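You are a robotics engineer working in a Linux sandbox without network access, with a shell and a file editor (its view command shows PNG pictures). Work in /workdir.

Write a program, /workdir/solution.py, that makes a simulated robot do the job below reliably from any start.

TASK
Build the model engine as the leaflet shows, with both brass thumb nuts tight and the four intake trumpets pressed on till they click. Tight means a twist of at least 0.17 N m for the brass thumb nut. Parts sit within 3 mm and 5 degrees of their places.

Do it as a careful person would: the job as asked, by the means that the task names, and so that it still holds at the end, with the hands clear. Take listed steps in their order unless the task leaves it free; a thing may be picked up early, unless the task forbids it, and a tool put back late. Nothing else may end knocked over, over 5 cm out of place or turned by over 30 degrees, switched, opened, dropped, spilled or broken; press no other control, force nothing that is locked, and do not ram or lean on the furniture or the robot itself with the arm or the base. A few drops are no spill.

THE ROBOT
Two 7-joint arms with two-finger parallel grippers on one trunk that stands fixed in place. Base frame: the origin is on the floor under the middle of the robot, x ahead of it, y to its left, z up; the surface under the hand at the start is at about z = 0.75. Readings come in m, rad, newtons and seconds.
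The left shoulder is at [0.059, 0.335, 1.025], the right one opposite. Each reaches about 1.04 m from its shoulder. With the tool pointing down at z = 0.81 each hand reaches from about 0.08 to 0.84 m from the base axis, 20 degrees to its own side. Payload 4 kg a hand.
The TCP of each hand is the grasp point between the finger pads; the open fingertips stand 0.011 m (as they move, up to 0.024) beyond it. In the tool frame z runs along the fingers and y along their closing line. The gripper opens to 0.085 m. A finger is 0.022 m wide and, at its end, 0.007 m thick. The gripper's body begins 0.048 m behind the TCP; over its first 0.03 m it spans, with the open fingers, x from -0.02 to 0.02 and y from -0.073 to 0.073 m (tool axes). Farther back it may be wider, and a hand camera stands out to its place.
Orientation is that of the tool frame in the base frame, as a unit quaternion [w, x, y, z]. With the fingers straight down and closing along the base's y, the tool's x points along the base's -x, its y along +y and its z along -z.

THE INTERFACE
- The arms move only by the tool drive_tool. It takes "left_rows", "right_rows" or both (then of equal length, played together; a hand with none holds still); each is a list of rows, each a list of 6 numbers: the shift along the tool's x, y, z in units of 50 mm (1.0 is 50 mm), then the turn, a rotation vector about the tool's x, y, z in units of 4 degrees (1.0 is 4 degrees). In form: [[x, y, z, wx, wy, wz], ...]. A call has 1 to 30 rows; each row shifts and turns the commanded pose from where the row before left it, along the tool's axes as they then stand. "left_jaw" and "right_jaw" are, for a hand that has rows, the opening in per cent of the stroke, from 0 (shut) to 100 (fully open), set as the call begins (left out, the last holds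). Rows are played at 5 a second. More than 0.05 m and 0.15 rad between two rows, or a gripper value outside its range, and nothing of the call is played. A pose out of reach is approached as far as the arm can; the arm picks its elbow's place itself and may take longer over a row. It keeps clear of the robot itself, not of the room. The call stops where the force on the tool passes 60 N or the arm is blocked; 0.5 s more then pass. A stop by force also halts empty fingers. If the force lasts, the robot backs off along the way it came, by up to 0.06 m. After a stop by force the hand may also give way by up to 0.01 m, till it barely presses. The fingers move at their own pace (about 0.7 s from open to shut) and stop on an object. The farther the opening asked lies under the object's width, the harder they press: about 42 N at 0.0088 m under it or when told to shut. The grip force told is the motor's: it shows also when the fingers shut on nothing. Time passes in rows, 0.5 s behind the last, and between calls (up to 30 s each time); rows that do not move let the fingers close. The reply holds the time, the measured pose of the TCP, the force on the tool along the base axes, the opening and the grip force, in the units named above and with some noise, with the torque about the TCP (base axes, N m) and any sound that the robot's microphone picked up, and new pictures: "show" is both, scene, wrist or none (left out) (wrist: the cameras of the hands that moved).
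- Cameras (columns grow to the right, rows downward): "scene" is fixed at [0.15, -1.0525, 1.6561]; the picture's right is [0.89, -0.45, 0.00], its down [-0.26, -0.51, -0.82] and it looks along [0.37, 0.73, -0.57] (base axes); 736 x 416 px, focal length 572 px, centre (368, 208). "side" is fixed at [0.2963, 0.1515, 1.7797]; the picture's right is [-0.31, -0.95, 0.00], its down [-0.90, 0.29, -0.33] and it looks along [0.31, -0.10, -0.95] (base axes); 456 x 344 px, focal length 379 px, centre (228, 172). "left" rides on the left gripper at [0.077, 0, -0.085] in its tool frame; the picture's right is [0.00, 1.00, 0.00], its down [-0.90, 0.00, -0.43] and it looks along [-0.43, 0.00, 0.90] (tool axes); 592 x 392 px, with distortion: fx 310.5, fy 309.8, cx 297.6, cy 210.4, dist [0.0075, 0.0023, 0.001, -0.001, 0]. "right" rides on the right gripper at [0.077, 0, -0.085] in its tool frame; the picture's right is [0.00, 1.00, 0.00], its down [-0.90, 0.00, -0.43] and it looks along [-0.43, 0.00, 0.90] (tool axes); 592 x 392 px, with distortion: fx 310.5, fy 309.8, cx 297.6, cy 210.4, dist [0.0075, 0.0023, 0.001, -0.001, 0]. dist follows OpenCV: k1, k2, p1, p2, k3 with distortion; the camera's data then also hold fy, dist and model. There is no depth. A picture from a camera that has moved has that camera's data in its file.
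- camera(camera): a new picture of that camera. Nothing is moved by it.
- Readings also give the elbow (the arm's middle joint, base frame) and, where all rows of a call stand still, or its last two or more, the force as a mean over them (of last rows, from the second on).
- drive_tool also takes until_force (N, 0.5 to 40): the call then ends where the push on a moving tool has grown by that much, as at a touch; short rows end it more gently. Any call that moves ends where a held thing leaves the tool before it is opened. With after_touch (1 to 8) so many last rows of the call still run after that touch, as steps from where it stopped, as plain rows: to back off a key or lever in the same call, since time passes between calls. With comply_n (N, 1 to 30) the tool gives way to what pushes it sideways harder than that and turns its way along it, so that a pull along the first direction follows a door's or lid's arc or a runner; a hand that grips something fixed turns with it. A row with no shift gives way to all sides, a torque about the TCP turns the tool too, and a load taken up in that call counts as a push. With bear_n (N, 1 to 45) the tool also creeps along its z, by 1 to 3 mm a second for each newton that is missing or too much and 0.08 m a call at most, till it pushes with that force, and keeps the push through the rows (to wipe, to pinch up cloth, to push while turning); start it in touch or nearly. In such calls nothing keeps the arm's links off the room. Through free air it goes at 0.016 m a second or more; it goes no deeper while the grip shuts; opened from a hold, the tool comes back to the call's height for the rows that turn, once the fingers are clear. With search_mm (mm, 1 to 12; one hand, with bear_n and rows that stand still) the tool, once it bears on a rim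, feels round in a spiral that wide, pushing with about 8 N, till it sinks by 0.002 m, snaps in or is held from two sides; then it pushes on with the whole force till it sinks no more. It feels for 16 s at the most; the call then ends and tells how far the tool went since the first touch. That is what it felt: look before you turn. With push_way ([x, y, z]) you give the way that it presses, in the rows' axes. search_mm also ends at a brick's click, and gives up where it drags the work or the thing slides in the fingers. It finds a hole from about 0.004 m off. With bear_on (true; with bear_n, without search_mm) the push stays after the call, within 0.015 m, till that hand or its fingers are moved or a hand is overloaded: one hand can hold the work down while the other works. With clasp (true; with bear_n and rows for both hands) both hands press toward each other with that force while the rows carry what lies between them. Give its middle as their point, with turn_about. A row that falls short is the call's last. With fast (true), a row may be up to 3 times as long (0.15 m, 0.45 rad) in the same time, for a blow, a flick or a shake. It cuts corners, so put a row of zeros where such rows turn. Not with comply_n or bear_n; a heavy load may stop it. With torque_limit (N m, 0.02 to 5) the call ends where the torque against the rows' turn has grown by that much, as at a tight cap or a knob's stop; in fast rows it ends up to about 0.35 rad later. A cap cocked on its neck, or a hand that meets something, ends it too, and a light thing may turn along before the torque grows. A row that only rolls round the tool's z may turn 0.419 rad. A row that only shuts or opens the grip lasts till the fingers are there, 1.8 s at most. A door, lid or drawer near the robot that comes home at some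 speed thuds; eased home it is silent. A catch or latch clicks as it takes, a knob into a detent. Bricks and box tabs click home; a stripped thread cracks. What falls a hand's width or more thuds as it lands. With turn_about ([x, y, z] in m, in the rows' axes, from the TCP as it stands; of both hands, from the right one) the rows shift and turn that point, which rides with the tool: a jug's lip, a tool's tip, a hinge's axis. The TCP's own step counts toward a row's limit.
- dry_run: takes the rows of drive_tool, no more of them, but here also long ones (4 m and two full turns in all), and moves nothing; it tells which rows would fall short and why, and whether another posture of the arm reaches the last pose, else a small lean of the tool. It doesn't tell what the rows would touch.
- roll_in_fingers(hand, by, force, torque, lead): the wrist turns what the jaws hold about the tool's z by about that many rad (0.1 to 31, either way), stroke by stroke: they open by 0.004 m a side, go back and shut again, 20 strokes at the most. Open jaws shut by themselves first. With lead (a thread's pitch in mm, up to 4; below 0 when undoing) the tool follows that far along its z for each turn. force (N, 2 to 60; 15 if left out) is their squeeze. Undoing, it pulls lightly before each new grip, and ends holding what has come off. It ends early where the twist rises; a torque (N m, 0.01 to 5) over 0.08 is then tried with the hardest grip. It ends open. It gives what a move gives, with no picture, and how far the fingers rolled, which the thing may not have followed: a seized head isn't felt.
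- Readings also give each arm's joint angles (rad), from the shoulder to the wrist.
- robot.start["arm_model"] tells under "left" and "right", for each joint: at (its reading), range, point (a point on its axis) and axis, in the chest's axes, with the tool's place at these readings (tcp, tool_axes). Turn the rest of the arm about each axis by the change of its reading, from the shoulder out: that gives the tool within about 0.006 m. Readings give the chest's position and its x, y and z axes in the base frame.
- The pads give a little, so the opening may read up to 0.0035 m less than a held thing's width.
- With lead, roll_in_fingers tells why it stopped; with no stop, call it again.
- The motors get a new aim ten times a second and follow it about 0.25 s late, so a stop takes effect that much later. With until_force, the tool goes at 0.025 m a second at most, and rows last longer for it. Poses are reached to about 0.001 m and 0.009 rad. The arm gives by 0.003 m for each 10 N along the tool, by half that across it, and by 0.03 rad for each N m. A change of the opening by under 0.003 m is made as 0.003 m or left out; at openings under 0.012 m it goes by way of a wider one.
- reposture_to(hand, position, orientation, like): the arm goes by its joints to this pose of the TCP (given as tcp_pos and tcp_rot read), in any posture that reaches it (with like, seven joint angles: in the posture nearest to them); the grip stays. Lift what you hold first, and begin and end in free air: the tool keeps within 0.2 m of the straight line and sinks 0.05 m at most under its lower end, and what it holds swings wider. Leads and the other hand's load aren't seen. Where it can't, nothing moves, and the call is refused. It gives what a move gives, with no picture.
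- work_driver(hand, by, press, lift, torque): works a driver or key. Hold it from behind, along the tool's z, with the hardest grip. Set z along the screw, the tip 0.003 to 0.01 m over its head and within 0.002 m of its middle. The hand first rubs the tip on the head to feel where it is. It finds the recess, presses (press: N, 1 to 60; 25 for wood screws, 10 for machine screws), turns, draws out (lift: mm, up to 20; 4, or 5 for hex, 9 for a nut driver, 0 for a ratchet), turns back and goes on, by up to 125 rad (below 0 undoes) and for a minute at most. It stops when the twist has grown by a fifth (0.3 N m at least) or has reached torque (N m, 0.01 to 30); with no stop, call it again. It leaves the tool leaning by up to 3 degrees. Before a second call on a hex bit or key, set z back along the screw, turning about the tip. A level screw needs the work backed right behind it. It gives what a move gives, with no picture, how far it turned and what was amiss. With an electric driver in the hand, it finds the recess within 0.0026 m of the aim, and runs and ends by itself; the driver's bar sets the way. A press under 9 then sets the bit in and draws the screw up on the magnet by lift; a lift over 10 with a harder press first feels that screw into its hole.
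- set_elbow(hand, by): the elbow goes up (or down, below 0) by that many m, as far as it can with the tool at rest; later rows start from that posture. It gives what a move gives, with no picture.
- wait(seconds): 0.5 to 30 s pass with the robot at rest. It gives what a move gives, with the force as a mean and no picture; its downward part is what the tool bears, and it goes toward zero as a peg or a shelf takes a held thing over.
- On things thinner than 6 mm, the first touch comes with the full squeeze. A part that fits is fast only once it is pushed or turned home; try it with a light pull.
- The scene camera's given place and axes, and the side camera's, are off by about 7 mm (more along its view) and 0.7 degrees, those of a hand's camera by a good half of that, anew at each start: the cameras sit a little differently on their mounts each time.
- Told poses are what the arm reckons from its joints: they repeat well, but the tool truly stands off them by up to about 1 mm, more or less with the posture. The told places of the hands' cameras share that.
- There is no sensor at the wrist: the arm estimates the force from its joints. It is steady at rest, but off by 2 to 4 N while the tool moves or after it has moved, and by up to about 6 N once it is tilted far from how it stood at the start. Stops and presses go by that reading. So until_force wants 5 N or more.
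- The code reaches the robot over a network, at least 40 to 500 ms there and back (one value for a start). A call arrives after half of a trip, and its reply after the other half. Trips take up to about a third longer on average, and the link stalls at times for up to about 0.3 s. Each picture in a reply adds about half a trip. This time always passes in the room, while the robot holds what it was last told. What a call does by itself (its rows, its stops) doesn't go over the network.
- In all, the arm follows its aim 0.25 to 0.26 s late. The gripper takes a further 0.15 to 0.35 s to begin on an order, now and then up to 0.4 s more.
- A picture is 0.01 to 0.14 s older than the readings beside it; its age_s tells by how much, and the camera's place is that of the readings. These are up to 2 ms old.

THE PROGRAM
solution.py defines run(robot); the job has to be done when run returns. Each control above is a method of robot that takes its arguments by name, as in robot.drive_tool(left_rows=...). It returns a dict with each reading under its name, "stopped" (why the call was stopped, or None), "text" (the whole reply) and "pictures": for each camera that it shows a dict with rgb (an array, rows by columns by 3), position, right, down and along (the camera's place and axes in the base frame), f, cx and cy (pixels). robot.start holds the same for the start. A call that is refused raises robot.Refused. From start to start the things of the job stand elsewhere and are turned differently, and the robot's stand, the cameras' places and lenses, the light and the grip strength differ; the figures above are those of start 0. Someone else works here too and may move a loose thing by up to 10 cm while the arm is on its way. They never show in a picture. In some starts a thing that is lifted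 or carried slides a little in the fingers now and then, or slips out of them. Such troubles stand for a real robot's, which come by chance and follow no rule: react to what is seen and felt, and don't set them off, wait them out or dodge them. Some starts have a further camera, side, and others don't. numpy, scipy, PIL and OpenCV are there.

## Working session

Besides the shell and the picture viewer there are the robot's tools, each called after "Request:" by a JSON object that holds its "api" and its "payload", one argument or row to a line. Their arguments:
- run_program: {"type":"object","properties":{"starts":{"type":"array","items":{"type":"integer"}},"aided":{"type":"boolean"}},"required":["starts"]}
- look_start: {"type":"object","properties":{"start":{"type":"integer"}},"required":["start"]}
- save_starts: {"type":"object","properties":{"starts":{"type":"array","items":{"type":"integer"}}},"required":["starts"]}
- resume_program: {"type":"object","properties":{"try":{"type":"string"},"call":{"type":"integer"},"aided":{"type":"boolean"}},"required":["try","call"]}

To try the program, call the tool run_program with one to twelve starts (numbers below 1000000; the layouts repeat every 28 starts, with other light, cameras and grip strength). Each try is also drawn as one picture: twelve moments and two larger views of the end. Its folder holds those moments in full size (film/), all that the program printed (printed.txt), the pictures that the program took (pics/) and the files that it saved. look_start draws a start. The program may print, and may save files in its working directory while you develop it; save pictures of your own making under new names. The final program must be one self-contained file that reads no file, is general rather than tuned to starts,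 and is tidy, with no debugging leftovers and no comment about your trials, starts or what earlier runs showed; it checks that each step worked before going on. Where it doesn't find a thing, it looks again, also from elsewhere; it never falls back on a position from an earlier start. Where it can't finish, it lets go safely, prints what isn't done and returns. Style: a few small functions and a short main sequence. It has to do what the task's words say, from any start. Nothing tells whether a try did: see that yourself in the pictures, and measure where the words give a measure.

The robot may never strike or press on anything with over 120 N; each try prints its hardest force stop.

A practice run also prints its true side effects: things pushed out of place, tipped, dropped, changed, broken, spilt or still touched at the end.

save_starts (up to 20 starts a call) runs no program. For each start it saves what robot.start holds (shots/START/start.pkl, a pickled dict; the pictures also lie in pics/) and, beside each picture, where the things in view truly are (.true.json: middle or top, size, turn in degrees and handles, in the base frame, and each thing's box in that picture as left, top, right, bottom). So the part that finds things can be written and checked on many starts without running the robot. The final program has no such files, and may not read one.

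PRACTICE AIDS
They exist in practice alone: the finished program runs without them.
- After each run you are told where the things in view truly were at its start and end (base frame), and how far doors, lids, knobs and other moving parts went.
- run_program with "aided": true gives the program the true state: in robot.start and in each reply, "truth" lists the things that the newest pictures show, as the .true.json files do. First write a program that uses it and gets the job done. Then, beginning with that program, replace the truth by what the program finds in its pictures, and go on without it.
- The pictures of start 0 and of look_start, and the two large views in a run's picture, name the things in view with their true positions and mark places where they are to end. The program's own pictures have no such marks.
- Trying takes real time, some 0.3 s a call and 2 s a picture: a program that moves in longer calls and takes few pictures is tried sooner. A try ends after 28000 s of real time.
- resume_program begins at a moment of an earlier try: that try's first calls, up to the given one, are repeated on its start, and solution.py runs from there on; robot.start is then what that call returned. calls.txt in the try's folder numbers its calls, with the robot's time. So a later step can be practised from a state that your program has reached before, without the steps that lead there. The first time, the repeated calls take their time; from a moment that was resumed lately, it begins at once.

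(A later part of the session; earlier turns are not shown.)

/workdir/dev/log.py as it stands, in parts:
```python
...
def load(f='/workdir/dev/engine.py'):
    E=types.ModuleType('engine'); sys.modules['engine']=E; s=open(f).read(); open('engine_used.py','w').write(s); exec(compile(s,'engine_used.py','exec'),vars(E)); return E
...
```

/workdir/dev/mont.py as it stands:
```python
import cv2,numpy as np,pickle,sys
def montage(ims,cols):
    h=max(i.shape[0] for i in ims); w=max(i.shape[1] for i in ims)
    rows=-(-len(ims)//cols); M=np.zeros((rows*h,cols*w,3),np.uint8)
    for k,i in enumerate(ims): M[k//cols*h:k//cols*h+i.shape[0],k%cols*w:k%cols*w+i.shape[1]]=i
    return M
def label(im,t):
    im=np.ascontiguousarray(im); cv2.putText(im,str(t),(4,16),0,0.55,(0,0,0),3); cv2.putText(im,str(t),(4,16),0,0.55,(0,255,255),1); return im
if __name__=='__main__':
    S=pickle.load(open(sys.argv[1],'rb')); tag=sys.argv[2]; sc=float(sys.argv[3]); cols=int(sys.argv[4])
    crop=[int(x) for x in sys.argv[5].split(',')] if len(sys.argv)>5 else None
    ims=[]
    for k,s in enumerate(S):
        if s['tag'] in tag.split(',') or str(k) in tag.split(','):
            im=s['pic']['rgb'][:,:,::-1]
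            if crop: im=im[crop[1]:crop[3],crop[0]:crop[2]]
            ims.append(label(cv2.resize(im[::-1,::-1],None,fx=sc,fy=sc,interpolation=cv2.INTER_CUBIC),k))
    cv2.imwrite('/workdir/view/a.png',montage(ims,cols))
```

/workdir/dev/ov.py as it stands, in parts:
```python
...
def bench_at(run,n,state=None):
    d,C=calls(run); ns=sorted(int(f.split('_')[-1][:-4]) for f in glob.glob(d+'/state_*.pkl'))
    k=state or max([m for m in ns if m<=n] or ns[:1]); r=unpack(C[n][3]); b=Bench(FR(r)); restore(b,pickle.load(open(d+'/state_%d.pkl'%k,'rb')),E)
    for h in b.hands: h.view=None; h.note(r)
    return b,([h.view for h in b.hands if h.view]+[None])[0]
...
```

Request:
{"api": "run_program", "payload": {
  "starts": [36,41,45,50,51,33,34,35]
}}

```text
start 36: the program ran to its end; ended at 1316 s after 513 calls; force stops 0; side effects: none; picture: runs/023_start36/film.png
truly, at the start (base frame, m): engine crankcase middle [0.434, 0.175, 0.82], turned -82.0 degrees; crankshaft middle [0.726, -0.002, 0.775], turned -86.0 degrees; cylinder block middle [0.61, 0.035, 0.77], turned -92.0 degrees; cylinder liner middle [0.72, 0.34, 0.764], turned -1.0 degrees; cylinder liner middle [0.537, -0.009, 0.764], turned 115.0 degrees; cylinder liner middle [0.543, 0.046, 0.764], turned 119.0 degrees; cylinder liner middle [0.618, 0.241, 0.764], turned 148.0 degrees; cylinder head middle [0.598, -0.181, 0.767], turned -79.0 degrees; camshaft middle [0.684, -0.1, 0.759], turned -100.0 degrees; cam cover middle [0.694, 0.188, 0.762], turned -99.0 degrees; brass thumb nut middle [0.513, -0.088, 0.757], turned 67.0 degrees; brass thumb nut middle [0.632, -0.302, 0.757], turned -112.0 degrees; intake trumpet middle [0.739, -0.247, 0.76], turned -63.0 degrees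; intake trumpet middle [0.484, -0.323, 0.76], turned -48.0 degrees; intake trumpet middle [0.422, -0.199, 0.76], turned -24.0 degrees; intake trumpet middle [0.743, -0.159, 0.76], turned -167.0 degrees
truly, at the end (base frame, m): engine crankcase middle [0.434, 0.175, 0.82], turned -83.0 degrees; crankshaft middle [0.434, 0.176, 0.789], turned -82.0 degrees; cylinder block middle [0.434, 0.176, 0.814], turned -82.0 degrees; cylinder liner middle [0.439, 0.134, 0.82], turned -8.0 degrees; cylinder liner middle [0.436, 0.162, 0.82], turned 105.0 degrees; cylinder liner middle [0.432, 0.189, 0.82], turned 111.0 degrees; cylinder liner middle [0.428, 0.217, 0.82], turned 112.0 degrees; cylinder head middle [0.423, 0.173, 0.85], turned -83.0 degrees; camshaft middle [0.433, 0.176, 0.864], turned -83.0 degrees; cam cover middle [0.433, 0.175, 0.866], turned -83.0 degrees; brass thumb nut middle [0.435, 0.244, 0.885], turned 65.0 degrees; brass thumb nut middle [0.433, 0.106, 0.885], turned -105.0 degrees; intake trumpet middle [0.41, 0.129, 0.875], turned 51.0 degrees; intake trumpet middle [0.403, 0.185, 0.875], turned -8.0 degrees; intake trumpet middle [0.407, 0.157, 0.875], turned -8.0 degrees; intake trumpet middle [0.4, 0.212, 0.875], turned 154.0 degrees

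start 41: the program ran to its end; ended at 1154 s after 453 calls; force stops 0; side effects: none; picture: runs/023_start41/film.png
truly, at the start (base frame, m): engine crankcase middle [0.597, -0.123, 0.82], turned 89.0 degrees; crankshaft middle [0.738, -0.061, 0.775], turned -94.0 degrees; cylinder block middle [0.555, 0.09, 0.77], turned -88.0 degrees; cylinder liner middle [0.434, 0.158, 0.764], turned -77.0 degrees; cylinder liner middle [0.604, 0.018, 0.764], turned 74.0 degrees; cylinder liner middle [0.436, -0.148, 0.764], turned 90.0 degrees; cylinder liner middle [0.672, 0.044, 0.764], turned 22.0 degrees; cylinder head middle [0.628, -0.392, 0.767], turned -178.0 degrees; camshaft middle [0.669, -0.105, 0.757], turned -90.0 degrees; cam cover middle [0.797, 0.218, 0.762], turned 77.0 degrees; brass thumb nut middle [0.437, -0.091, 0.757], turned 116.0 degrees; brass thumb nut middle [0.436, -0.277, 0.757], turned -171.0 degrees; intake trumpet middle [0.687, -0.309, 0.76], turned 128.0 degrees; intake trumpet middle [0.497, -0.042, 0.76], turned -120.0 degrees; intake trumpet middle [0.566, -0.283, 0.76], turned 24.0 degrees; intake trumpet middle [0.452, -0.363, 0.76], turned 36.0 degrees
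truly, at the end (base frame, m): engine crankcase middle [0.597, -0.123, 0.82], turned 89.0 degrees; crankshaft middle [0.598, -0.122, 0.789], turned 89.0 degrees; cylinder block middle [0.597, -0.123, 0.814], turned -91.0 degrees; cylinder liner middle [0.596, -0.137, 0.82], turned -78.0 degrees; cylinder liner middle [0.597, -0.109, 0.82], turned 72.0 degrees; cylinder liner middle [0.596, -0.165, 0.82], turned 44.0 degrees; cylinder liner middle [0.597, -0.081, 0.82], turned 59.0 degrees; cylinder head middle [0.608, -0.123, 0.85], turned 89.0 degrees; camshaft middle [0.597, -0.123, 0.864], turned -91.0 degrees; cam cover middle [0.597, -0.123, 0.866], turned -91.0 degrees; brass thumb nut middle [0.586, -0.191, 0.885], turned 65.0 degrees; brass thumb nut middle [0.608, -0.055, 0.885], turned -178.0 degrees; intake trumpet middle [0.626, -0.082, 0.875], turned -151.0 degrees; intake trumpet middle [0.626, -0.138, 0.875], turned -165.0 degrees; intake trumpet middle [0.626, -0.166, 0.875], turned 13.0 degrees; intake trumpet middle [0.626, -0.11, 0.875], turned -164.0 degrees

start 45: the program ran to its end; ended at 790 s after 273 calls; force stops 0; side effects: none; picture: runs/023_start45/film.png
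truly, at the start (base frame, m): engine crankcase middle [0.656, 0.037, 0.82], turned -85.0 degrees; crankshaft middle [0.787, 0.02, 0.775], turned -90.0 degrees; cylinder block middle [0.529, 0.255, 0.77], turned -106.0 degrees; cylinder liner middle [0.735, 0.25, 0.764], turned 129.0 degrees; cylinder liner middle [0.555, 0.065, 0.764], turned -105.0 degrees; cylinder liner middle [0.504, 0.128, 0.764], turned 78.0 degrees; cylinder liner middle [0.678, 0.229, 0.764], turned 11.0 degrees; cylinder head middle [0.554, -0.179, 0.767], turned -76.0 degrees; camshaft middle [0.736, 0.071, 0.763], turned 90.0 degrees; cam cover middle [0.814, 0.319, 0.762], turned -175.0 degrees; brass thumb nut middle [0.649, -0.286, 0.757], turned -104.0 degrees; brass thumb nut middle [0.774, -0.178, 0.757], turned 62.0 degrees; intake trumpet middle [0.744, -0.298, 0.76], turned 46.0 degrees; intake trumpet middle [0.775, -0.109, 0.76], turned 78.0 degrees; intake trumpet middle [0.521, -0.022, 0.76], turned 114.0 degrees; intake trumpet middle [0.678, -0.221, 0.76], turned 72.0 degrees
truly, at the end (base frame, m): engine crankcase middle [0.654, 0.037, 0.82], turned -84.0 degrees; crankshaft middle [0.654, 0.037, 0.789], turned -84.0 degrees; cylinder block middle [0.654, 0.037, 0.814], turned -84.0 degrees; cylinder liner middle [0.658, -0.005, 0.82], turned 126.0 degrees; cylinder liner middle [0.655, 0.023, 0.82], turned -134.0 degrees; cylinder liner middle [0.649, 0.079, 0.82], turned 57.0 degrees; cylinder liner middle [0.653, 0.051, 0.82], turned 1.0 degrees; cylinder head middle [0.643, 0.036, 0.85], turned -84.0 degrees; camshaft middle [0.717, 0.072, 0.756], turned 96.0 degrees; cam cover middle [0.814, 0.319, 0.762], turned -175.0 degrees; brass thumb nut middle [0.649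, -0.286, 0.757], turned -104.0 degrees; brass thumb nut middle [0.774, -0.178, 0.757], turned 62.0 degrees; intake trumpet middle [0.744, -0.298, 0.76], turned 46.0 degrees; intake trumpet middle [0.775, -0.109, 0.76], turned 78.0 degrees; intake trumpet middle [0.521, -0.022, 0.76], turned 114.0 degrees; intake trumpet middle [0.678, -0.221, 0.76], turned 72.0 degrees

start 50: the program ran to its end; ended at 516 s after 153 calls; force stops 0; side effects: none; picture: runs/023_start50/film.png
truly, at the start (base frame, m): engine crankcase middle [0.6, -0.07, 0.82], turned -88.0 degrees; crankshaft middle [0.716, -0.128, 0.777], turned 91.0 degrees; cylinder block middle [0.459, 0.172, 0.77], turned 151.0 degrees; cylinder liner middle [0.774, 0.261, 0.764], turned -149.0 degrees; cylinder liner middle [0.578, 0.08, 0.764], turned 150.0 degrees; cylinder liner middle [0.642, 0.185, 0.764], turned -140.0 degrees; cylinder liner middle [0.671, 0.236, 0.764], turned -75.0 degrees; cylinder head middle [0.568, -0.317, 0.767], turned -104.0 degrees; camshaft middle [0.655, 0.093, 0.757], turned 142.0 degrees; cam cover middle [0.448, -0.041, 0.762], turned -98.0 degrees; brass thumb nut middle [0.703, -0.444, 0.757], turned -74.0 degrees; brass thumb nut middle [0.702, -0.295, 0.757], turned 74.0 degrees; intake trumpet middle [0.495, -0.185, 0.76], turned 66.0 degrees; intake trumpet middle [0.811, -0.37, 0.76], turned 148.0 degrees; intake trumpet middle [0.696, -0.347, 0.76], turned -133.0 degrees; intake trumpet middle [0.757, -0.335, 0.76], turned -44.0 degrees
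truly, at the end (base frame, m): engine crankcase middle [0.6, -0.07, 0.82], turned -88.0 degrees; crankshaft middle [0.717, -0.127, 0.78], turned 91.0 degrees; cylinder block middle [0.459, 0.172, 0.77], turned 151.0 degrees; cylinder liner middle [0.774, 0.261, 0.764], turned -149.0 degrees; cylinder liner middle [0.578, 0.08, 0.764], turned 150.0 degrees; cylinder liner middle [0.642, 0.185, 0.764], turned -140.0 degrees; cylinder liner middle [0.671, 0.236, 0.764], turned -75.0 degrees; cylinder head middle [0.568, -0.317, 0.767], turned -104.0 degrees; camshaft middle [0.655, 0.093, 0.757], turned 142.0 degrees; cam cover middle [0.448, -0.041, 0.762], turned -98.0 degrees; brass thumb nut middle [0.703, -0.444, 0.757], turned -74.0 degrees; brass thumb nut middle [0.702, -0.295, 0.757], turned 74.0 degrees; intake trumpet middle [0.495, -0.185, 0.76], turned 66.0 degrees; intake trumpet middle [0.811, -0.37, 0.76], turned 148.0 degrees; intake trumpet middle [0.696, -0.347, 0.76], turned -133.0 degrees; intake trumpet middle [0.757, -0.335, 0.76], turned -44.0 degrees

start 51: the program ran to its end; ended at 1202 s after 435 calls; force stops 0; side effects: none; picture: runs/023_start51/film.png
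truly, at the start (base frame, m): engine crankcase middle [0.482, 0.158, 0.82], turned 170.0 degrees; crankshaft middle [0.761, -0.028, 0.764], turned 79.0 degrees; cylinder block middle [0.441, 0.273, 0.77], turned 175.0 degrees; cylinder liner middle [0.645, 0.223, 0.764], turned -62.0 degrees; cylinder liner middle [0.525, 0.012, 0.764], turned -1.0 degrees; cylinder liner middle [0.85, 0.372, 0.764], turned -58.0 degrees; cylinder liner middle [0.747, 0.148, 0.764], turned -109.0 degrees; cylinder head middle [0.497, -0.224, 0.767], turned -174.0 degrees; camshaft middle [0.693, 0.047, 0.769], turned -94.0 degrees; cam cover middle [0.72, 0.28, 0.762], turned -90.0 degrees; brass thumb nut middle [0.532, -0.127, 0.757], turned -115.0 degrees; brass thumb nut middle [0.589, -0.148, 0.757], turned -167.0 degrees; intake trumpet middle [0.743, -0.154, 0.76], turned 85.0 degrees; intake trumpet middle [0.602, -0.055, 0.76], turned 150.0 degrees; intake trumpet middle [0.646, -0.171, 0.76], turned -140.0 degrees; intake trumpet middle [0.886, -0.196, 0.76], turned -165.0 degrees
truly, at the end (base frame, m): engine crankcase middle [0.482, 0.158, 0.82], turned 170.0 degrees; crankshaft middle [0.481, 0.158, 0.789], turned 170.0 degrees; cylinder block middle [0.481, 0.158, 0.814], turned 170.0 degrees; cylinder liner middle [0.495, 0.155, 0.82], turned -28.0 degrees; cylinder liner middle [0.523, 0.151, 0.82], turned 64.0 degrees; cylinder liner middle [0.44, 0.165, 0.82], turned 140.0 degrees; cylinder liner middle [0.468, 0.161, 0.82], turned -123.0 degrees; cylinder head middle [0.484, 0.168, 0.85], turned 170.0 degrees; camshaft middle [0.482, 0.158, 0.864], turned -10.0 degrees; cam cover middle [0.482, 0.158, 0.866], turned -10.0 degrees; brass thumb nut middle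 [0.547, 0.136, 0.885], turned -116.0 degrees; brass thumb nut middle [0.416, 0.179, 0.885], turned 164.0 degrees; intake trumpet middle [0.473, 0.189, 0.875], turned -54.0 degrees; intake trumpet middle [0.501, 0.184, 0.875], turned -115.0 degrees; intake trumpet middle [0.528, 0.179, 0.875], turned -127.0 degrees; intake trumpet middle [0.445, 0.194, 0.875], turned -175.0 degrees

start 33: the program ran to its end; ended at 1049 s after 415 calls; force stops 0; side effects: none; picture: runs/023_start33/film.png
truly, at the start (base frame, m): engine crankcase middle [0.603, -0.124, 0.82], turned -83.0 degrees; crankshaft middle [0.737, -0.08, 0.775], turned -90.0 degrees; cylinder block middle [0.593, 0.095, 0.77], turned -82.0 degrees; cylinder liner middle [0.444, 0.102, 0.764], turned -100.0 degrees; cylinder liner middle [0.517, 0.183, 0.764], turned -27.0 degrees; cylinder liner middle [0.519, 0.139, 0.764], turned 7.0 degrees; cylinder liner middle [0.767, 0.196, 0.764], turned 71.0 degrees; cylinder head middle [0.728, -0.402, 0.767], turned 83.0 degrees; camshaft middle [0.483, -0.075, 0.757], turned 61.0 degrees; cam cover middle [0.676, 0.094, 0.762], turned -93.0 degrees; brass thumb nut middle [0.386, -0.298, 0.757], turned -30.0 degrees; brass thumb nut middle [0.513, -0.281, 0.757], turned -62.0 degrees; intake trumpet middle [0.411, -0.022, 0.76], turned -77.0 degrees; intake trumpet middle [0.682, -0.279, 0.76], turned -47.0 degrees; intake trumpet middle [0.61, -0.301, 0.76], turned 122.0 degrees; intake trumpet middle [0.738, -0.231, 0.76], turned 8.0 degrees
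truly, at the end (base frame, m): engine crankcase middle [0.603, -0.124, 0.82], turned -83.0 degrees; crankshaft middle [0.603, -0.124, 0.789], turned -83.0 degrees; cylinder block middle [0.603, -0.124, 0.814], turned -83.0 degrees; cylinder liner middle [0.598, -0.082, 0.82], turned -148.0 degrees; cylinder liner middle [0.605, -0.138, 0.82], turned -48.0 degrees; cylinder liner middle [0.601, -0.11, 0.82], turned -52.0 degrees; cylinder liner middle [0.608, -0.165, 0.82], turned 79.0 degrees; cylinder head middle [0.593, -0.125, 0.85], turned -83.0 degrees; camshaft middle [0.603, -0.124, 0.864], turned 97.0 degrees; cam cover middle [0.603, -0.124, 0.866], turned -83.0 degrees; brass thumb nut middle [0.602, -0.193, 0.885], turned -50.0 degrees; brass thumb nut middle [0.605, -0.056, 0.885], turned -70.0 degrees; intake trumpet middle [0.576, -0.141, 0.875], turned -54.0 degrees; intake trumpet middle [0.573, -0.114, 0.875], turned -159.0 degrees; intake trumpet middle [0.579, -0.169, 0.875], turned -130.0 degrees; intake trumpet middle [0.57, -0.086, 0.875], turned -172.0 degrees

start 34: the program ran to its end; ended at 1430 s after 593 calls; force stops 0; side effects: none; picture: runs/023_start34/film.png
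truly, at the start (base frame, m): engine crankcase middle [0.595, 0.02, 0.82], turned -90.0 degrees; crankshaft middle [0.725, -0.001, 0.775], turned -93.0 degrees; cylinder block middle [0.469, 0.157, 0.77], turned 0.0 degrees; cylinder liner middle [0.456, 0.217, 0.764], turned 99.0 degrees; cylinder liner middle [0.741, 0.122, 0.764], turned -47.0 degrees; cylinder liner middle [0.694, 0.157, 0.764], turned 92.0 degrees; cylinder liner middle [0.466, 0.076, 0.764], turned -120.0 degrees; cylinder head middle [0.569, -0.181, 0.767], turned -95.0 degrees; camshaft middle [0.391, -0.04, 0.757], turned -65.0 degrees; cam cover middle [0.657, 0.268, 0.762], turned -99.0 degrees; brass thumb nut middle [0.684, -0.133, 0.757], turned -102.0 degrees; brass thumb nut middle [0.406, -0.105, 0.757], turned 113.0 degrees; intake trumpet middle [0.725, -0.235, 0.76], turned -95.0 degrees; intake trumpet middle [0.824, -0.25, 0.76], turned 133.0 degrees; intake trumpet middle [0.48, -0.024, 0.76], turned -60.0 degrees; intake trumpet middle [0.714, -0.288, 0.76], turned 100.0 degrees
truly, at the end (base frame, m): engine crankcase middle [0.595, 0.02, 0.82], turned -90.0 degrees; crankshaft middle [0.595, 0.019, 0.789], turned -90.0 degrees; cylinder block middle [0.596, 0.02, 0.814], turned 90.0 degrees; cylinder liner middle [0.596, 0.061, 0.82], turned 65.0 degrees; cylinder liner middle [0.596, -0.022, 0.82], turned -60.0 degrees; cylinder liner middle [0.596, 0.006, 0.82], turned 89.0 degrees; cylinder liner middle [0.596, 0.034, 0.82], turned -134.0 degrees; cylinder head middle [0.585, 0.02, 0.85], turned -90.0 degrees; camshaft middle [0.596, 0.019, 0.864], turned -90.0 degrees; cam cover middle [0.596, 0.02, 0.866], turned -90.0 degrees; brass thumb nut middle [0.585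, -0.048, 0.885], turned -113.0 degrees; brass thumb nut middle [0.605, 0.088, 0.885], turned 110.0 degrees; intake trumpet middle [0.725, -0.235, 0.76], turned -95.0 degrees; intake trumpet middle [0.824, -0.25, 0.76], turned 133.0 degrees; intake trumpet middle [0.567, 0.061, 0.875], turned -30.0 degrees; intake trumpet middle [0.714, -0.288, 0.76], turned 100.0 degrees

start 35: the program ran to its end; ended at 1212 s after 476 calls; force stops 0; side effects: radio saver was pushed out of place; picture: runs/023_start35/film.png
truly, at the start (base frame, m): engine crankcase middle [0.595, 0.12, 0.82], turned -90.0 degrees; crankshaft middle [0.738, 0.094, 0.775], turned -93.0 degrees; cylinder block middle [0.463, 0.346, 0.77], turned -15.0 degrees; cylinder liner middle [0.761, 0.462, 0.764], turned -86.0 degrees; cylinder liner middle [0.612, 0.257, 0.764], turned 148.0 degrees; cylinder liner middle [0.462, 0.197, 0.764], turned -57.0 degrees; cylinder liner middle [0.596, 0.309, 0.764], turned -7.0 degrees; cylinder head middle [0.72, -0.191, 0.767], turned 176.0 degrees; camshaft middle [0.508, 0.01, 0.757], turned -83.0 degrees; cam cover middle [0.73, 0.305, 0.762], turned -87.0 degrees; brass thumb nut middle [0.724, -0.103, 0.757], turned -8.0 degrees; brass thumb nut middle [0.487, -0.076, 0.757], turned -127.0 degrees; intake trumpet middle [0.669, 0.256, 0.76], turned -55.0 degrees; intake trumpet middle [0.675, -0.017, 0.76], turned 110.0 degrees; intake trumpet middle [0.479, 0.118, 0.76], turned 38.0 degrees; intake trumpet middle [0.517, -0.144, 0.76], turned 134.0 degrees
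truly, at the end (base frame, m): engine crankcase middle [0.595, 0.12, 0.82], turned -90.0 degrees; crankshaft middle [0.595, 0.121, 0.789], turned -90.0 degrees; cylinder block middle [0.595, 0.12, 0.814], turned -90.0 degrees; cylinder liner middle [0.594, 0.078, 0.82], turned -90.0 degrees; cylinder liner middle [0.595, 0.106, 0.82], turned 122.0 degrees; cylinder liner middle [0.595, 0.162, 0.82], turned -92.0 degrees; cylinder liner middle [0.594, 0.134, 0.82], turned -60.0 degrees; cylinder head middle [0.584, 0.12, 0.85], turned -90.0 degrees; camshaft middle [0.594, 0.12, 0.864], turned -90.0 degrees; cam cover middle [0.594, 0.12, 0.866], turned -90.0 degrees; brass thumb nut middle [0.585, 0.052, 0.885], turned -19.0 degrees; brass thumb nut middle [0.605, 0.188, 0.885], turned -130.0 degrees; intake trumpet middle [0.565, 0.106, 0.875], turned 153.0 degrees; intake trumpet middle [0.565, 0.078, 0.875], turned -119.0 degrees; intake trumpet middle [0.565, 0.134, 0.875], turned -16.0 degrees; intake trumpet middle [0.566, 0.162, 0.875], turned -30.0 degrees
```

```bash
cd /workdir; for s in 36 41 51 33 35; do echo "=== $s"; grep "PRINT\|!!\|NOT SEATED\|LOCATE\|dry:" runs/023_start$s/log.txt | grep -v "NOT SEATED 1\.[5-9] thumb\|NOT SEATED 2\.[0-2] thumb" | cut -c1-200; done
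```

```text
=== 36
   8   15 LOCATE 39s engine [435.0 175.5 -82.3] {'block': 1, 'cover': 1, ' head': 1, 'shaft': 2, 'b nut': 2, 'umpet': 4, 'liner': 4}
 131  269    !! take the fingers did not find the camshaft [] [50.8]
 131  269 PRINT Trouble: the fingers did not find the camshaft
 140  288 LOCATE 25s engine [434.8 175.5 -82.2] {'cover': 1, 'b nut': 2, 'shaft': 1, 'umpet': 4}
 305  927    !! feed the intake trumpet does not go into its seat [] [9.6]
 305  927 PRINT Trouble: the intake trumpet does not go into its seat
 313  944 LOCATE 26s engine [434.6 175.7 -82.3] {'umpet': 3}
 513 1316 PRINT The engine is built.
=== 41
   8   14 LOCATE 39s engine [596.6 -123.4 89.4] {'cover': 1, 'block': 1, ' head': 1, 'shaft': 2, 'b nut': 2, 'umpet': 4, 'liner': 4}
 216  391   NOT SEATED 1.4 thumb nut 70/70/69 [-0.0 0.6 4.8 -0.1 -0.0 -0.0]
 345  942    !! take the fingers did not find the intake trumpet [] [3.4]
 345  942 PRINT Trouble: the fingers did not find the intake trumpet
 354  963 LOCATE 26s engine [596.4 -123.5 89.3] {'umpet': 2}
 439 1135   NOT SEATED 1.2 intake trumpet 68/68/68 [-0.3 -0.1 4.1 0.1 -0.4 -0.0]
 453 1154 PRINT The engine is built.
=== 51
   9   23 LOCATE 40s engine [481.3 157.9 170.2] {'block': 1, 'cover': 1, ' head': 1, 'shaft': 2, 'b nut': 2, 'umpet': 4, 'liner': 4}
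  14   66    !! take the hand met something on its way to the crankshaft [] [31.2]
  14   66 PRINT Trouble: the hand met something on its way to the crankshaft
  23   83 LOCATE 34s engine [481.4 157.9 170.2] {'block': 1, 'cover': 1, ' head': 1, 'shaft': 2, 'b nut': 2, 'umpet': 4, 'liner': 4}
  28  124    !! take the hand met something on its way to the crankshaft [] [26.7]
  28  124 PRINT Trouble: the hand met something on its way to the crankshaft
  45  155 LOCATE 51s engine [481.5 157.9 170.2] {'block': 1, 'cover': 1, ' head': 1, 'shaft': 2, 'b nut': 2, 'umpet': 4, 'liner': 4}
 435 1202 PRINT The engine is built.
=== 33
   8   13 LOCATE 39s engine [604.4 -124.2 -82.9] {'cover': 1, 'block': 1, ' head': 1, 'shaft': 2, 'umpet': 4, 'b nut': 2, 'liner': 4}
  79  154    !! take the fingers did not find the cylinder liner [] [0.9]
  79  154 PRINT Trouble: the fingers did not find the cylinder liner
  88  171 LOCATE 26s engine [604.5 -124.0 -82.9] {'cover': 1, ' head': 1, 'shaft': 1, 'umpet': 4, 'b nut': 2, 'liner': 2}
 415 1049 PRINT The engine is built.
=== 35
   9   25 LOCATE 40s engine [595.4 119.5 -90.0] {'block': 1, 'cover': 1, ' head': 1, 'shaft': 2, 'b nut': 2, 'umpet': 4, 'liner': 4}
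 124  234 PRINT Trouble: the cylinder head slipped out of the fingers
 132  253 LOCATE 27s engine [595.4 119.3 -90.0] {'cover': 1, ' head': 1, 'shaft': 1, 'b nut': 2, 'umpet': 4}
 134  288   NOT SEATED inf cylinder head 31/20/19 [1.0 -0.5 -9.7 0.1 1.3 -0.2]
 229  610    !! spot the thumb nut is not where it was [17.2 17.2 10.6 10.6] [5.1]
 229  610    !! take the thumb nut is not where it was [17.2 17.2 10.6 10.6] [5.1]
 229  610 PRINT Trouble: the thumb nut is not where it was
 238  627 LOCATE 26s engine [595.3 119.5 -90.1] {'b nut': 1, 'umpet': 4}
 476 1212 PRINT The engine is built.
```

```bash
cd /workdir; cut -c1-210 runs/023_start50/log.txt | grep -v "eng "
```

```text
   8   16 LOCATE 40s engine [599.1 -70.4 -88.2] {'block': 1, 'cover': 1, ' head': 1, 'shaft': 2, 'b nut': 2, 'umpet': 4, 'liner': 4}
  10   50 PLAN crankshaft r cost 8 from [715.4 -129.4 27.0] tilt 10 -> seat tilt 0 1.2s J56 [47.1 88.2]
  12   61   spot 46/46/17/17/39/39/20/20 m 39 [-0.0 -1.2 -0.0 -0.0 -0.0 -0.1]
  14   66   lower left 2.0  F [-0.5 0.5 1.7] 
  20   73   took w 23.7
  22   81   held 67/14/20/67/19/10/49/31 [-0.6 -0.1 -2.7 -0.0 0.0 0.3] w 23.7
  24   86   lower left 53.7 [0.8 0.2 117.4] F [0.5 1.2 1.1] STOP
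  24   86 PRINT Trouble: the crankshaft met something on its way down
  33  104 LOCATE 23s engine [599.0 -70.3 -88.2] {'block': 1, 'cover': 1, ' head': 1, 'shaft': 1, 'liner': 4, 'umpet': 4, 'b nut': 2}
  35  131 PLAN crankshaft r cost 6 held -> seat tilt 0 0.0s J56 [50.3 90.6]
  36  136   held 10/8/3/2/4/3/0/3 [0.0 0.0 0.0 0.0 -0.0 0.0] w 23.7
  37  139   lower left 53.9 [0.4 0.5 117.6] F [-0.6 0.1 0.1] STOP
  37  139 PRINT Trouble: the crankshaft met something on its way down
  54  175 LOCATE 34s engine [599.2 -70.3 -88.2] {'block': 1, 'cover': 1, ' head': 1, 'shaft': 1, 'liner': 4, 'b nut': 2, 'umpet': 4}
  56  208 PLAN crankshaft r cost 6 held -> seat tilt 0 0.0s J56 [47.3 88.3]
  57  212   held 9/6/2/4/7/1/0/6 [0.0 0.0 0.0 0.0 -0.0 0.0] w 23.7
  59  217   lower left 53.4 [1.4 0.1 117.1] F [-0.8 -0.6 -1.5] STOP
  59  217 PRINT Trouble: the crankshaft met something on its way down
  76  253 LOCATE 38s engine [599.2 -70.3 -88.3] {'block': 1, 'cover': 1, ' head': 1, 'shaft': 1, 'liner': 4, 'umpet': 4, 'b nut': 2}
  78  286 PLAN crankshaft r cost 6 held -> seat tilt 0 0.0s J56 [46.2 87.8]
  79  290   held 5/5/0/-1/6/4/0/5 [0.0 0.0 0.0 0.0 -0.0 0.0] w 23.7
  81  295   lower left 52.7 [1.2 0.8 116.3] F [-0.6 -2.8 1.5] STOP
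  81  295 PRINT Trouble: the crankshaft met something on its way down
 106  349 LOCATE 59s engine [599.3 -70.3 -88.3] {'block': 1, 'cover': 1, ' head': 1, 'shaft': 1, 'liner': 4, 'b nut': 2, 'umpet': 4}
 108  382 PLAN crankshaft r cost 6 held -> seat tilt 0 0.0s J56 [51.2 87.5]
 109  386   held 8/7/2/0/5/1/1/6 [0.0 0.0 0.0 0.0 -0.0 0.0] w 23.7
 111  391   lower left 53.2 [1.2 0.1 116.8] F [-1.0 -2.1 -1.2] STOP
 111  391 PRINT Trouble: the crankshaft met something on its way down
 136  445 LOCATE 51s engine [599.2 -70.2 -88.3] {'block': 1, 'cover': 1, ' head': 1, 'shaft': 1, 'liner': 4, 'b nut': 2, 'umpet': 4}
 138  478 PLAN crankshaft r cost 6 held -> seat tilt 0 0.0s J56 [55.2 92.2]
 139  482   held 9/4/3/3/3/3/0/6 [0.0 0.0 0.0 0.0 -0.0 0.0] w 23.7
 141  487   lower left 53.9 [0.7 -0.7 117.6] F [-0.5 -1.0 -0.8] STOP
 141  487 PRINT Trouble: the crankshaft met something on its way down
 146  499   held 5/4/3/6/3/2/0/4 [0.0 0.0 0.0 0.0 -0.0 0.0] w 23.7
 150  505   lower left 3.5  F [-0.8 0.2 -1.6] STOP
 153  516 PRINT Not done: crankshaft, cylinder block, cylinder liner, cylinder liner, cylinder liner, cylinder liner, cylinder head, camshaft, cam cover, thumb nut, thumb nut, intake trumpet, intake trumpet, in
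```

```bash
cd /workdir; cat dev/pic.py dev/calls.py dev/tv.py; python dev/pic.py 023_start50 3 12 22 23 36 57 146
```

```text
"""pic.py RUN cols call[:hand] ... : raw wrist pictures"""
import sys,cv2,numpy as np,glob
from rec import *
from mont import montage,label
d=glob.glob('/workdir/runs/%s*'%sys.argv[1])[0]; C={c[0]:c for c in read(d)}; ims=[]
for a in sys.argv[3:]:
    r=unpack(C[int(a)][3])
    for k,p in r['pictures'].items(): ims.append(label(np.ascontiguousarray(p['rgb'][::-1,::-1,::-1]),a+k[0]))
cv2.imwrite('/workdir/view/a.png',montage(ims,int(sys.argv[2])))
"""calls.py RUN a b : calls with TCP in engine frame"""
from ov import *
run,a,b_=sys.argv[1],int(sys.argv[2]),int(sys.argv[3]); d,C=calls(run); b,_=bench_at(run,a)
for n in range(a,b_+1):
    _,k,kw,r=C[n]
    if k=='dry_run': continue
    nm=kw.get('hand') or ('left' if 'left_rows' in kw else 'right'); h=[h for h in b.hands if h.name==nm][0]; h.note({**r,'pictures':{}})
    P=inv(b.engine.pose)@h.pose; rows=np.array(kw.get(nm+'_rows',[[0]*6]))
    print(n,'%.0f'%r['t'],k[:5],nm[0],len(rows),np.round(rows.sum(0)[:3]*50,1),{a:b for a,b in kw.items() if 'rows' not in a and a!='hand' and b!='none'},'TCP',np.round(P[:3,3],1),'w %.1f/%.0f'%(h.width,r[nm+'_gripper_force']),'F',np.round(r[nm+'_wrist_force'],0),'Tz %.2f'%r[nm+'_ft_torque'][2],(r['stopped'] or '')[:30],[l for l in r['text'].split('\n') if 'heard' in l] or '')
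"""offline helpers"""
import pickle,glob,time,sys,os
exec(open('/workdir/dev/build.py').read())
from engine import *
import engine as E
CRANKCASE=Kind('crankcase',crankcase(),turned(frame(),3)); KINDS=(CRANKCASE,BLOCK,COVER,HEAD,CRANKSHAFT,CAMSHAFT,TRUMPET,LINER,NUT)
from mont import montage,label
class FH:
    def __init__(s,name): s.name=name; s.mount=MOUNT.copy(); s.width=85
def load(f):
    D=pickle.load(open(f,'rb')); H={h:FH(h) for h in ('left','right')}; V=[]
    for s in D['shots']:
        H[s['hand']].width=s['w']*1000; V.append(View(s['pic'],H[s['hand']]))
    for h in H.values(): h.wood=np.median([v.hue[::4,::4] for v in V if v.hand is h],axis=(0,1,2))
    return H,V,D['truth']
def files(): return sorted(glob.glob('/workdir/runs/*/survey.pkl'))
def draw(view,items,sc=2,crop=True,others=()):
    im=cv2.resize(np.clip(view.image,0,255).astype(np.uint8)[:,:,::-1],None,fx=sc,fy=sc,interpolation=cv2.INTER_CUBIC); A=[]
    for k,(shape,pose) in enumerate(items):
        e=view.edges(shape,pose,others) if len(shape.solids) else (shape.marks[:,:3],shape.marks[:,3:6])
        if not len(e[0]): continue
        uv=view.trace(e,pose)[0]; A.append(uv)
        for u in uv: cv2.circle(im,(int((u[0]*sc+(sc-1)/2)*8),int((u[1]*sc+(sc-1)/2)*8)),7,[(0,255,0),(255,0,255),(255,255,0)][k%3],-1,cv2.LINE_AA,3)
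    if crop and A:
        A=np.vstack(A); lo=np.maximum(A.min(0)*sc-30,0).astype(int); hi=(A.max(0)*sc+30).astype(int); im=im[lo[1]:hi[1],lo[0]:hi[0]]
    return np.ascontiguousarray(im[::-1,::-1])
def show(ims,cols,w=1600,name='a'):
    im=montage(ims,cols); f=min(1,w/im.shape[1],1400/im.shape[0]); cv2.imwrite(f'/workdir/view/{name}.png',cv2.resize(im,None,fx=f,fy=f,interpolation=cv2.INTER_AREA))
np.set_printoptions(precision=2,suppress=True,linewidth=200)
TN={'crankcase':'engine crankcase','thumb nut':'brass thumb nut'}
CEN={'crankcase':(0,0,69.5),'cylinder block':(0,0,20),'cylinder head':(0,-10.5,16.5),'cam cover':(0,0,12),'crankshaft':(0.5,0,0),'camshaft':(0,0,0),'cylinder liner':(0,0,14),'thumb nut':(0,0,7.5),'intake trumpet':(0,0,21)}
def terr(kind,pose,T):
    c=moved(pose,CEN[kind.name]); ts=[t for t in T if t['name']==TN.get(kind.name,kind.name)]
    if not ts: return np.ones(3)*999,999,None
    t=min(ts,key=lambda t:norm(np.array(t['centre'])*1000-c)); d=c-np.array(t['centre'])*1000
    if kind.name=='intake trumpet': a=heading(pose[:3,2])+90-t['yaw'] if t['tilt']>45 else (0 if pose[2,2]>.9 else 90)
    elif kind.name in('cylinder liner','thumb nut'): a=0
    else: a=heading(pose[:3,0])-t['yaw']
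    m=180 if kind.name in('cylinder block','cam cover','camshaft') else 360
    return d,(a+m/2)%m-m/2,t
def calibrated(f):
    H,V,T=load(f); cf=f.replace('survey.pkl','mounts.pkl')
    if not os.path.exists(cf):
        for h in H.values():
            vs=[v for v in V if v.hand is h]; find_mount(h,vs); c=T[0]
            p,s=fit(CRANKCASE.shape,frame(c['centre'][0]*1000,c['centre'][1]*1000,TABLE,c['yaw']),vs,reaches=(8,5,3,2,2)); calibrate(h,vs,CRANKCASE.shape,p)
        pickle.dump({k:h.mount for k,h in H.items()},open(cf,'wb'))
    for k,m in pickle.load(open(cf,'rb')).items(): H[k].mount=m
    return H,V,T
```

View /workdir/runs/023_start50/film.png

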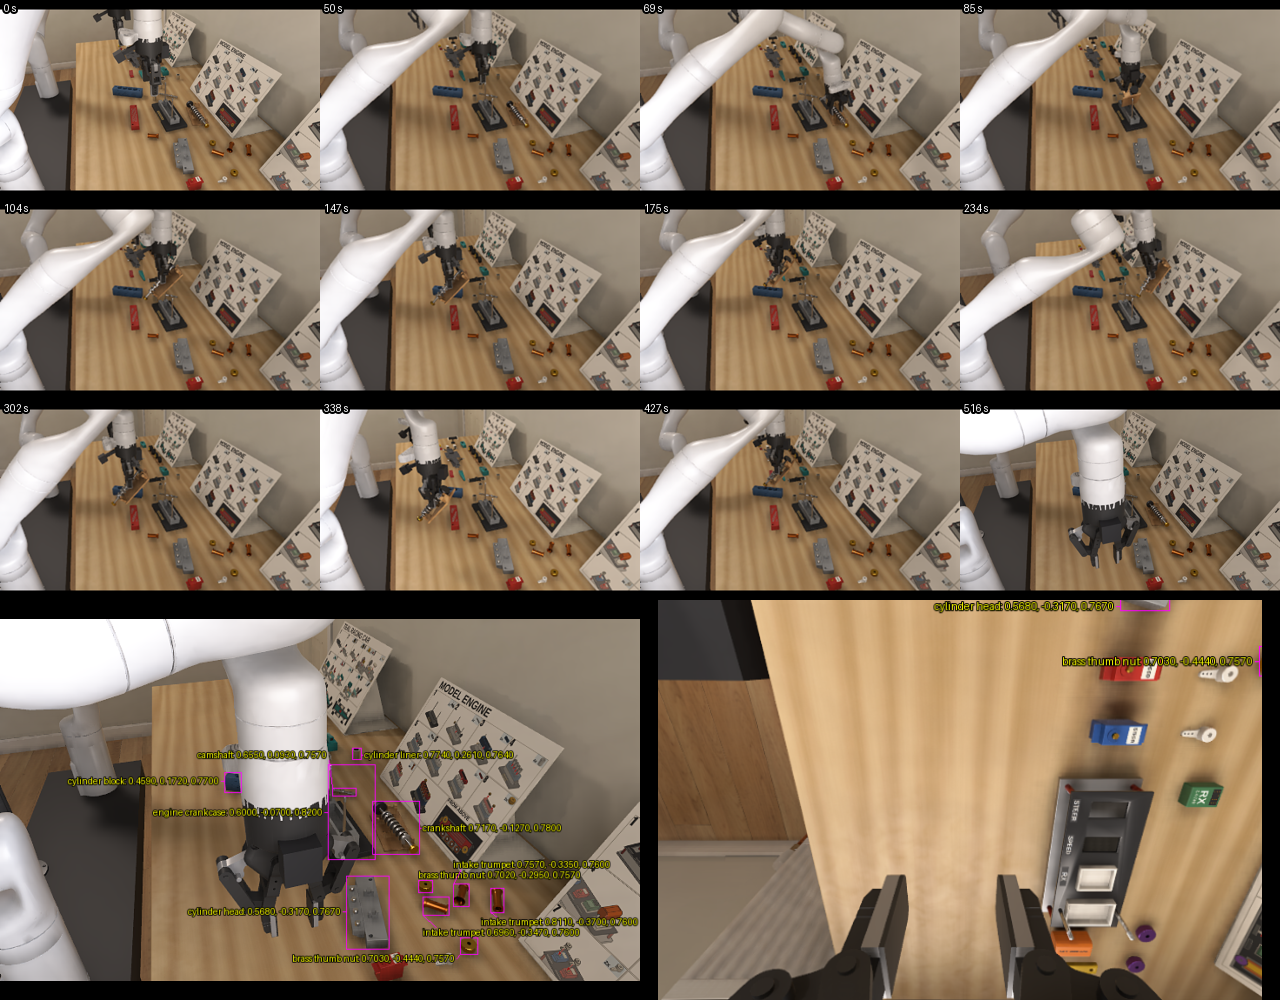

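View /workdir/view/a.png

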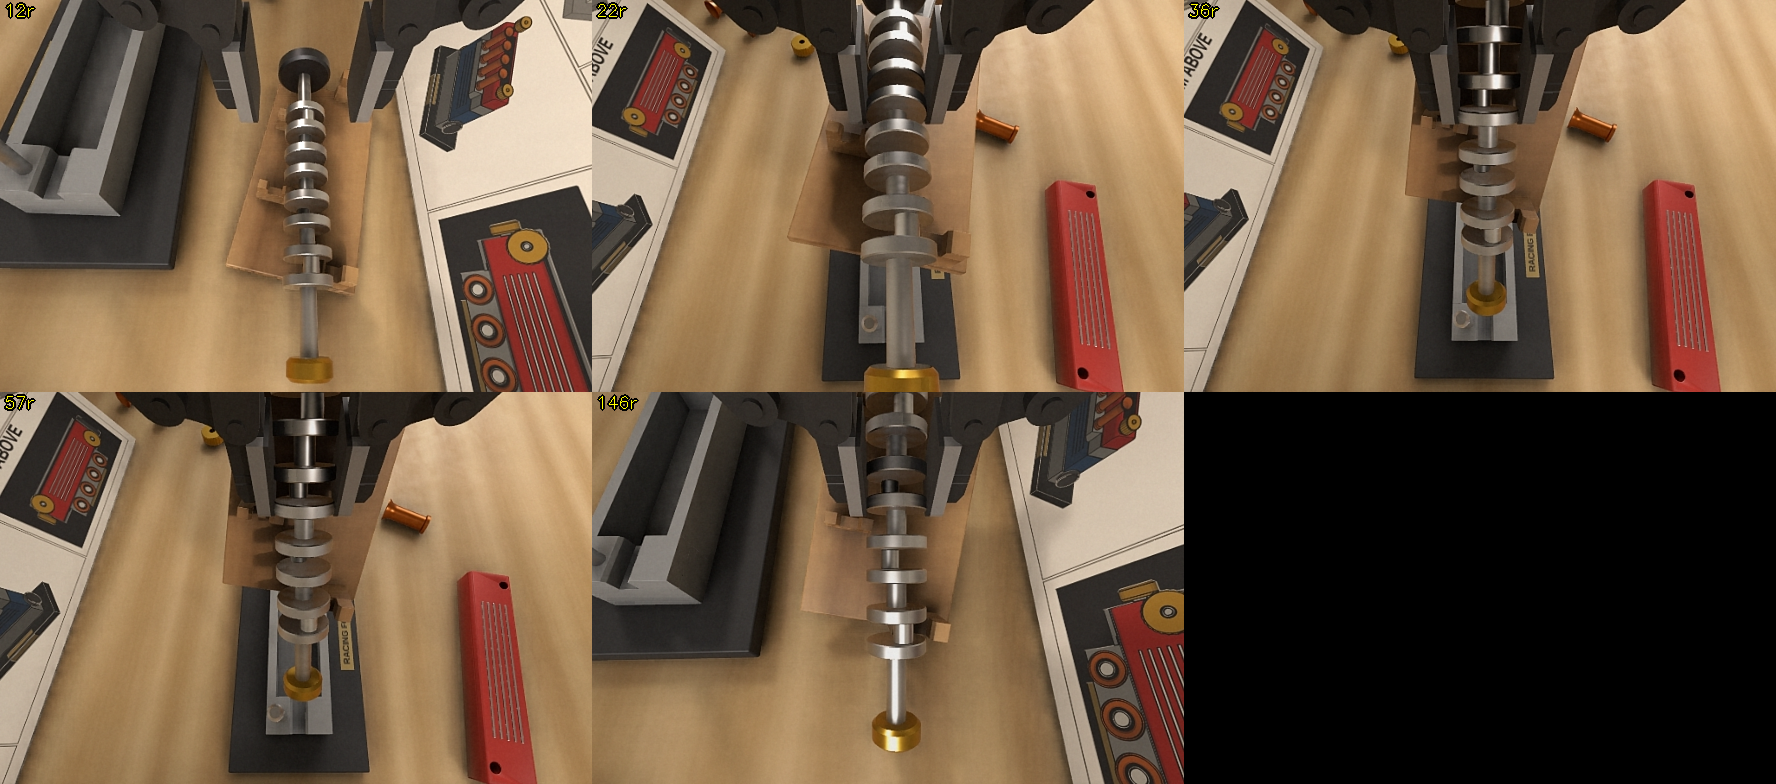

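```bash
cd /workdir/dev; python calls.py 023_start50 12 25; python - <<'EOF'
from ov import *
b,v=bench_at('023_start50',12)
p=[p for p in b.loose if p.kind is CRANKSHAFT][0]; print(p.pose)
import json,glob
for s in range(28):
    T={}
    for f in sorted(glob.glob('/workdir/shots/%d/pics/*.true.json'%s)):
        D=json.load(open(f))
        for t in (D if isinstance(D,list) else D.get('things',D.get('truth',[]))):
            T[t['name']]=t
    c=T.get('crankshaft'); m=T.get('camshaft')
    print(s,[(np.round(np.array(t['centre'])*1000-(0,0,750),1),t['yaw'],t.get('tilt')) for t in (c,m) if t])
EOF
```

```text
12 61 drive r 13 [ 22.1  -0.8 133. ] {'right_jaw': 42.790152403282534, 'show': 'wrist'} TCP [ 47.5 100.9  99.5] w 36.9/0 F [-0. -0. -0.] Tz -0.06  
13 64 drive r 1 [ 1.1 -2.2 19.7] {} TCP [ 48.3 106.7  80.6] w 36.9/0 F [-0.  1. -0.] Tz -0.05  
14 66 drive r 5 [ 0.1  0.3 35.2] {'until_force': 12} TCP [ 48.2 112.4  48. ] w 36.9/0 F [-0.  0.  2.] Tz 0.10  
15 67 drive r 1 [0.4 0.3 2. ] {} TCP [ 48.  112.3  48. ] w 36.9/1 F [-0.  1.  4.] Tz 0.04  
16 68 drive r 1 [0.7 0.2 2. ] {} TCP [ 48.2 112.7  47.9] w 37.2/2 F [-2.  1.  7.] Tz 0.01  
17 69 drive r 1 [0.4 0.6 1.9] {} TCP [ 48.2 112.6  48. ] w 37.2/1 F [-2.  1.  9.] Tz 0.02  
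18 70 drive r 1 [0.4 0.5 2. ] {} TCP [ 48.4 112.5  47.8] w 37.2/2 F [-3.  1. 12.] Tz 0.06  
19 71 drive r 1 [0. 0. 0.] {'right_jaw': 13.481828839390387} TCP [ 49.  113.5  46.3] w 23.7/25 F [-2.  1.  8.] Tz 0.08  
20 73 drive r 3 [ -0.3  -0.  -55. ] {} TCP [ 50.3 102.3  91.7] w 23.7/25 F [ 0. -0. -2.] Tz 0.22  
21 80 drive r 30 [ -67.9  -41.1 -102.5] {} TCP [ 12.6  -1.2 188.8] w 23.7/26 F [-1.  1. -2.] Tz 0.04  
22 81 drive r 1 [0. 0. 0.] {'show': 'wrist'} TCP [ 12.1  -0.8 188. ] w 23.7/26 F [ 0. -1. -3.] Tz 0.09  
23 82 drive r 1 [0.4 0.6 2.7] {} TCP [ 12.1  -0.9 186. ] w 23.7/26 F [ 1. -0. -0.] Tz 0.03  
24 86 drive r 13 [  0.1  -0.  103.9] {'until_force': 12} TCP [ 12.4   0.1 135.8] w 23.7/26 F [0. 1. 1.] Tz 0.13 stopped in row 8 (right hand): 
25 86 drive l 1 [0. 0. 0.] {} TCP [-606.1 -189.6  280.5] w 17.1/0 F [-0.  1.  0.] Tz -0.13  
[[  -0.02   -1.      0.    715.38]
 [   1.     -0.02   -0.   -129.39]
 [   0.     -0.      1.    777.02]
 [   0.      0.      0.      1.  ]]
0 [(array([742., -79.,  25.]), -87.0, 0), (array([ 755., -395.,    7.]), -49.0, 0)]
1 [(array([746., 110.,  25.]), -82.0, 0), (array([481., 194.,   7.]), 151.0, 0)]
2 [(array([724.,   3.,  25.]), -98.0, 0), (array([687.,   9.,  19.]), -98.0, 0)]
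3 [(array([742., -39.,  23.]), -94.0, 4), (array([508.,  76.,   7.]), 69.0, 0)]
4 [(array([747.,  14.,  25.]), -88.0, 0), (array([ 714., -109.,    7.]), -179.0, 0)]
5 [(array([737., -80.,  25.]), -90.0, 0), (array([483., -75.,   7.]), 61.0, 0)]
6 [(array([725.,  -1.,  25.]), -93.0, 0), (array([391., -40.,   7.]), -65.0, 0)]
7 [(array([738.,  94.,  25.]), -93.0, 0), (array([508.,  10.,   7.]), -83.0, 0)]
8 [(array([726.,  -2.,  25.]), -86.0, 0), (array([ 684., -100.,    9.]), -100.0, 12)]
9 [(array([737.,  62.,  25.]), -90.0, 0), (array([670., 123.,   7.]), -84.0, 0)]
10 [(array([737.,  19.,  25.]), -90.0, 0), (array([ 777., -235.,    7.]), -11.0, 0)]
11 [(array([753., 125.,  25.]), -91.0, 0), (array([666., 155.,   7.]), -89.0, 0)]
12 [(array([744.,   9.,  25.]), -86.0, 0), (array([684., -78.,   7.]), -77.0, 0)]
13 [(array([738., -61.,  25.]), -94.0, 0), (array([ 669., -105.,    7.]), -90.0, 0)]
14 [(array([735.,  37.,  25.]), -89.0, 0), (array([576., 273.,   7.]), -81.0, 0)]
15 [(array([702., -15.,  25.]), -101.0, 0), (array([651., 204.,   7.]), 74.0, 0)]
16 [(array([726.,  43.,  25.]), -91.0, 0), (array([ 671., -128.,    7.]), -26.0, 0)]
17 [(array([787.,  20.,  25.]), -90.0, 0), (array([736.,  71.,  13.]), 90.0, 4)]
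18 [(array([742.,  38.,  25.]), -86.0, 0), (array([496.,  73.,   7.]), -111.0, 0)]
19 [(array([744.,  39.,  25.]), -90.0, 0), (array([707.,  40.,  19.]), -90.0, 0)]
20 [(array([710., -82.,  25.]), -90.0, 0), (array([ 642., -116.,    6.]), 88.0, 135)]
21 [(array([744., -76.,  25.]), -87.0, 0), (array([ 501., -111.,    7.]), -67.0, 0)]
22 [(array([ 716., -128.,   27.]), 91.0, 4), (array([655.,  93.,   7.]), 142.0, 0)]
23 [(array([761., -29.,  14.]), 79.0, 45), (array([693.,  46.,  19.]), -94.0, 0)]
24 [(array([760.,  80.,  25.]), -87.0, 0), (array([ 660., -202.,    7.]), -126.0, 0)]
25 [(array([ 732., -178.,   25.]), -92.0, 0), (array([ 695., -176.,   19.]), -92.0, 0)]
26 [(array([722., -99.,  25.]), -106.0, 0), (array([686., -88.,  19.]), -106.0, 0)]
27 [(array([731.,  29.,  25.]), -86.0, 0), (array([667., -37.,   6.]), 90.0, 45)]
```

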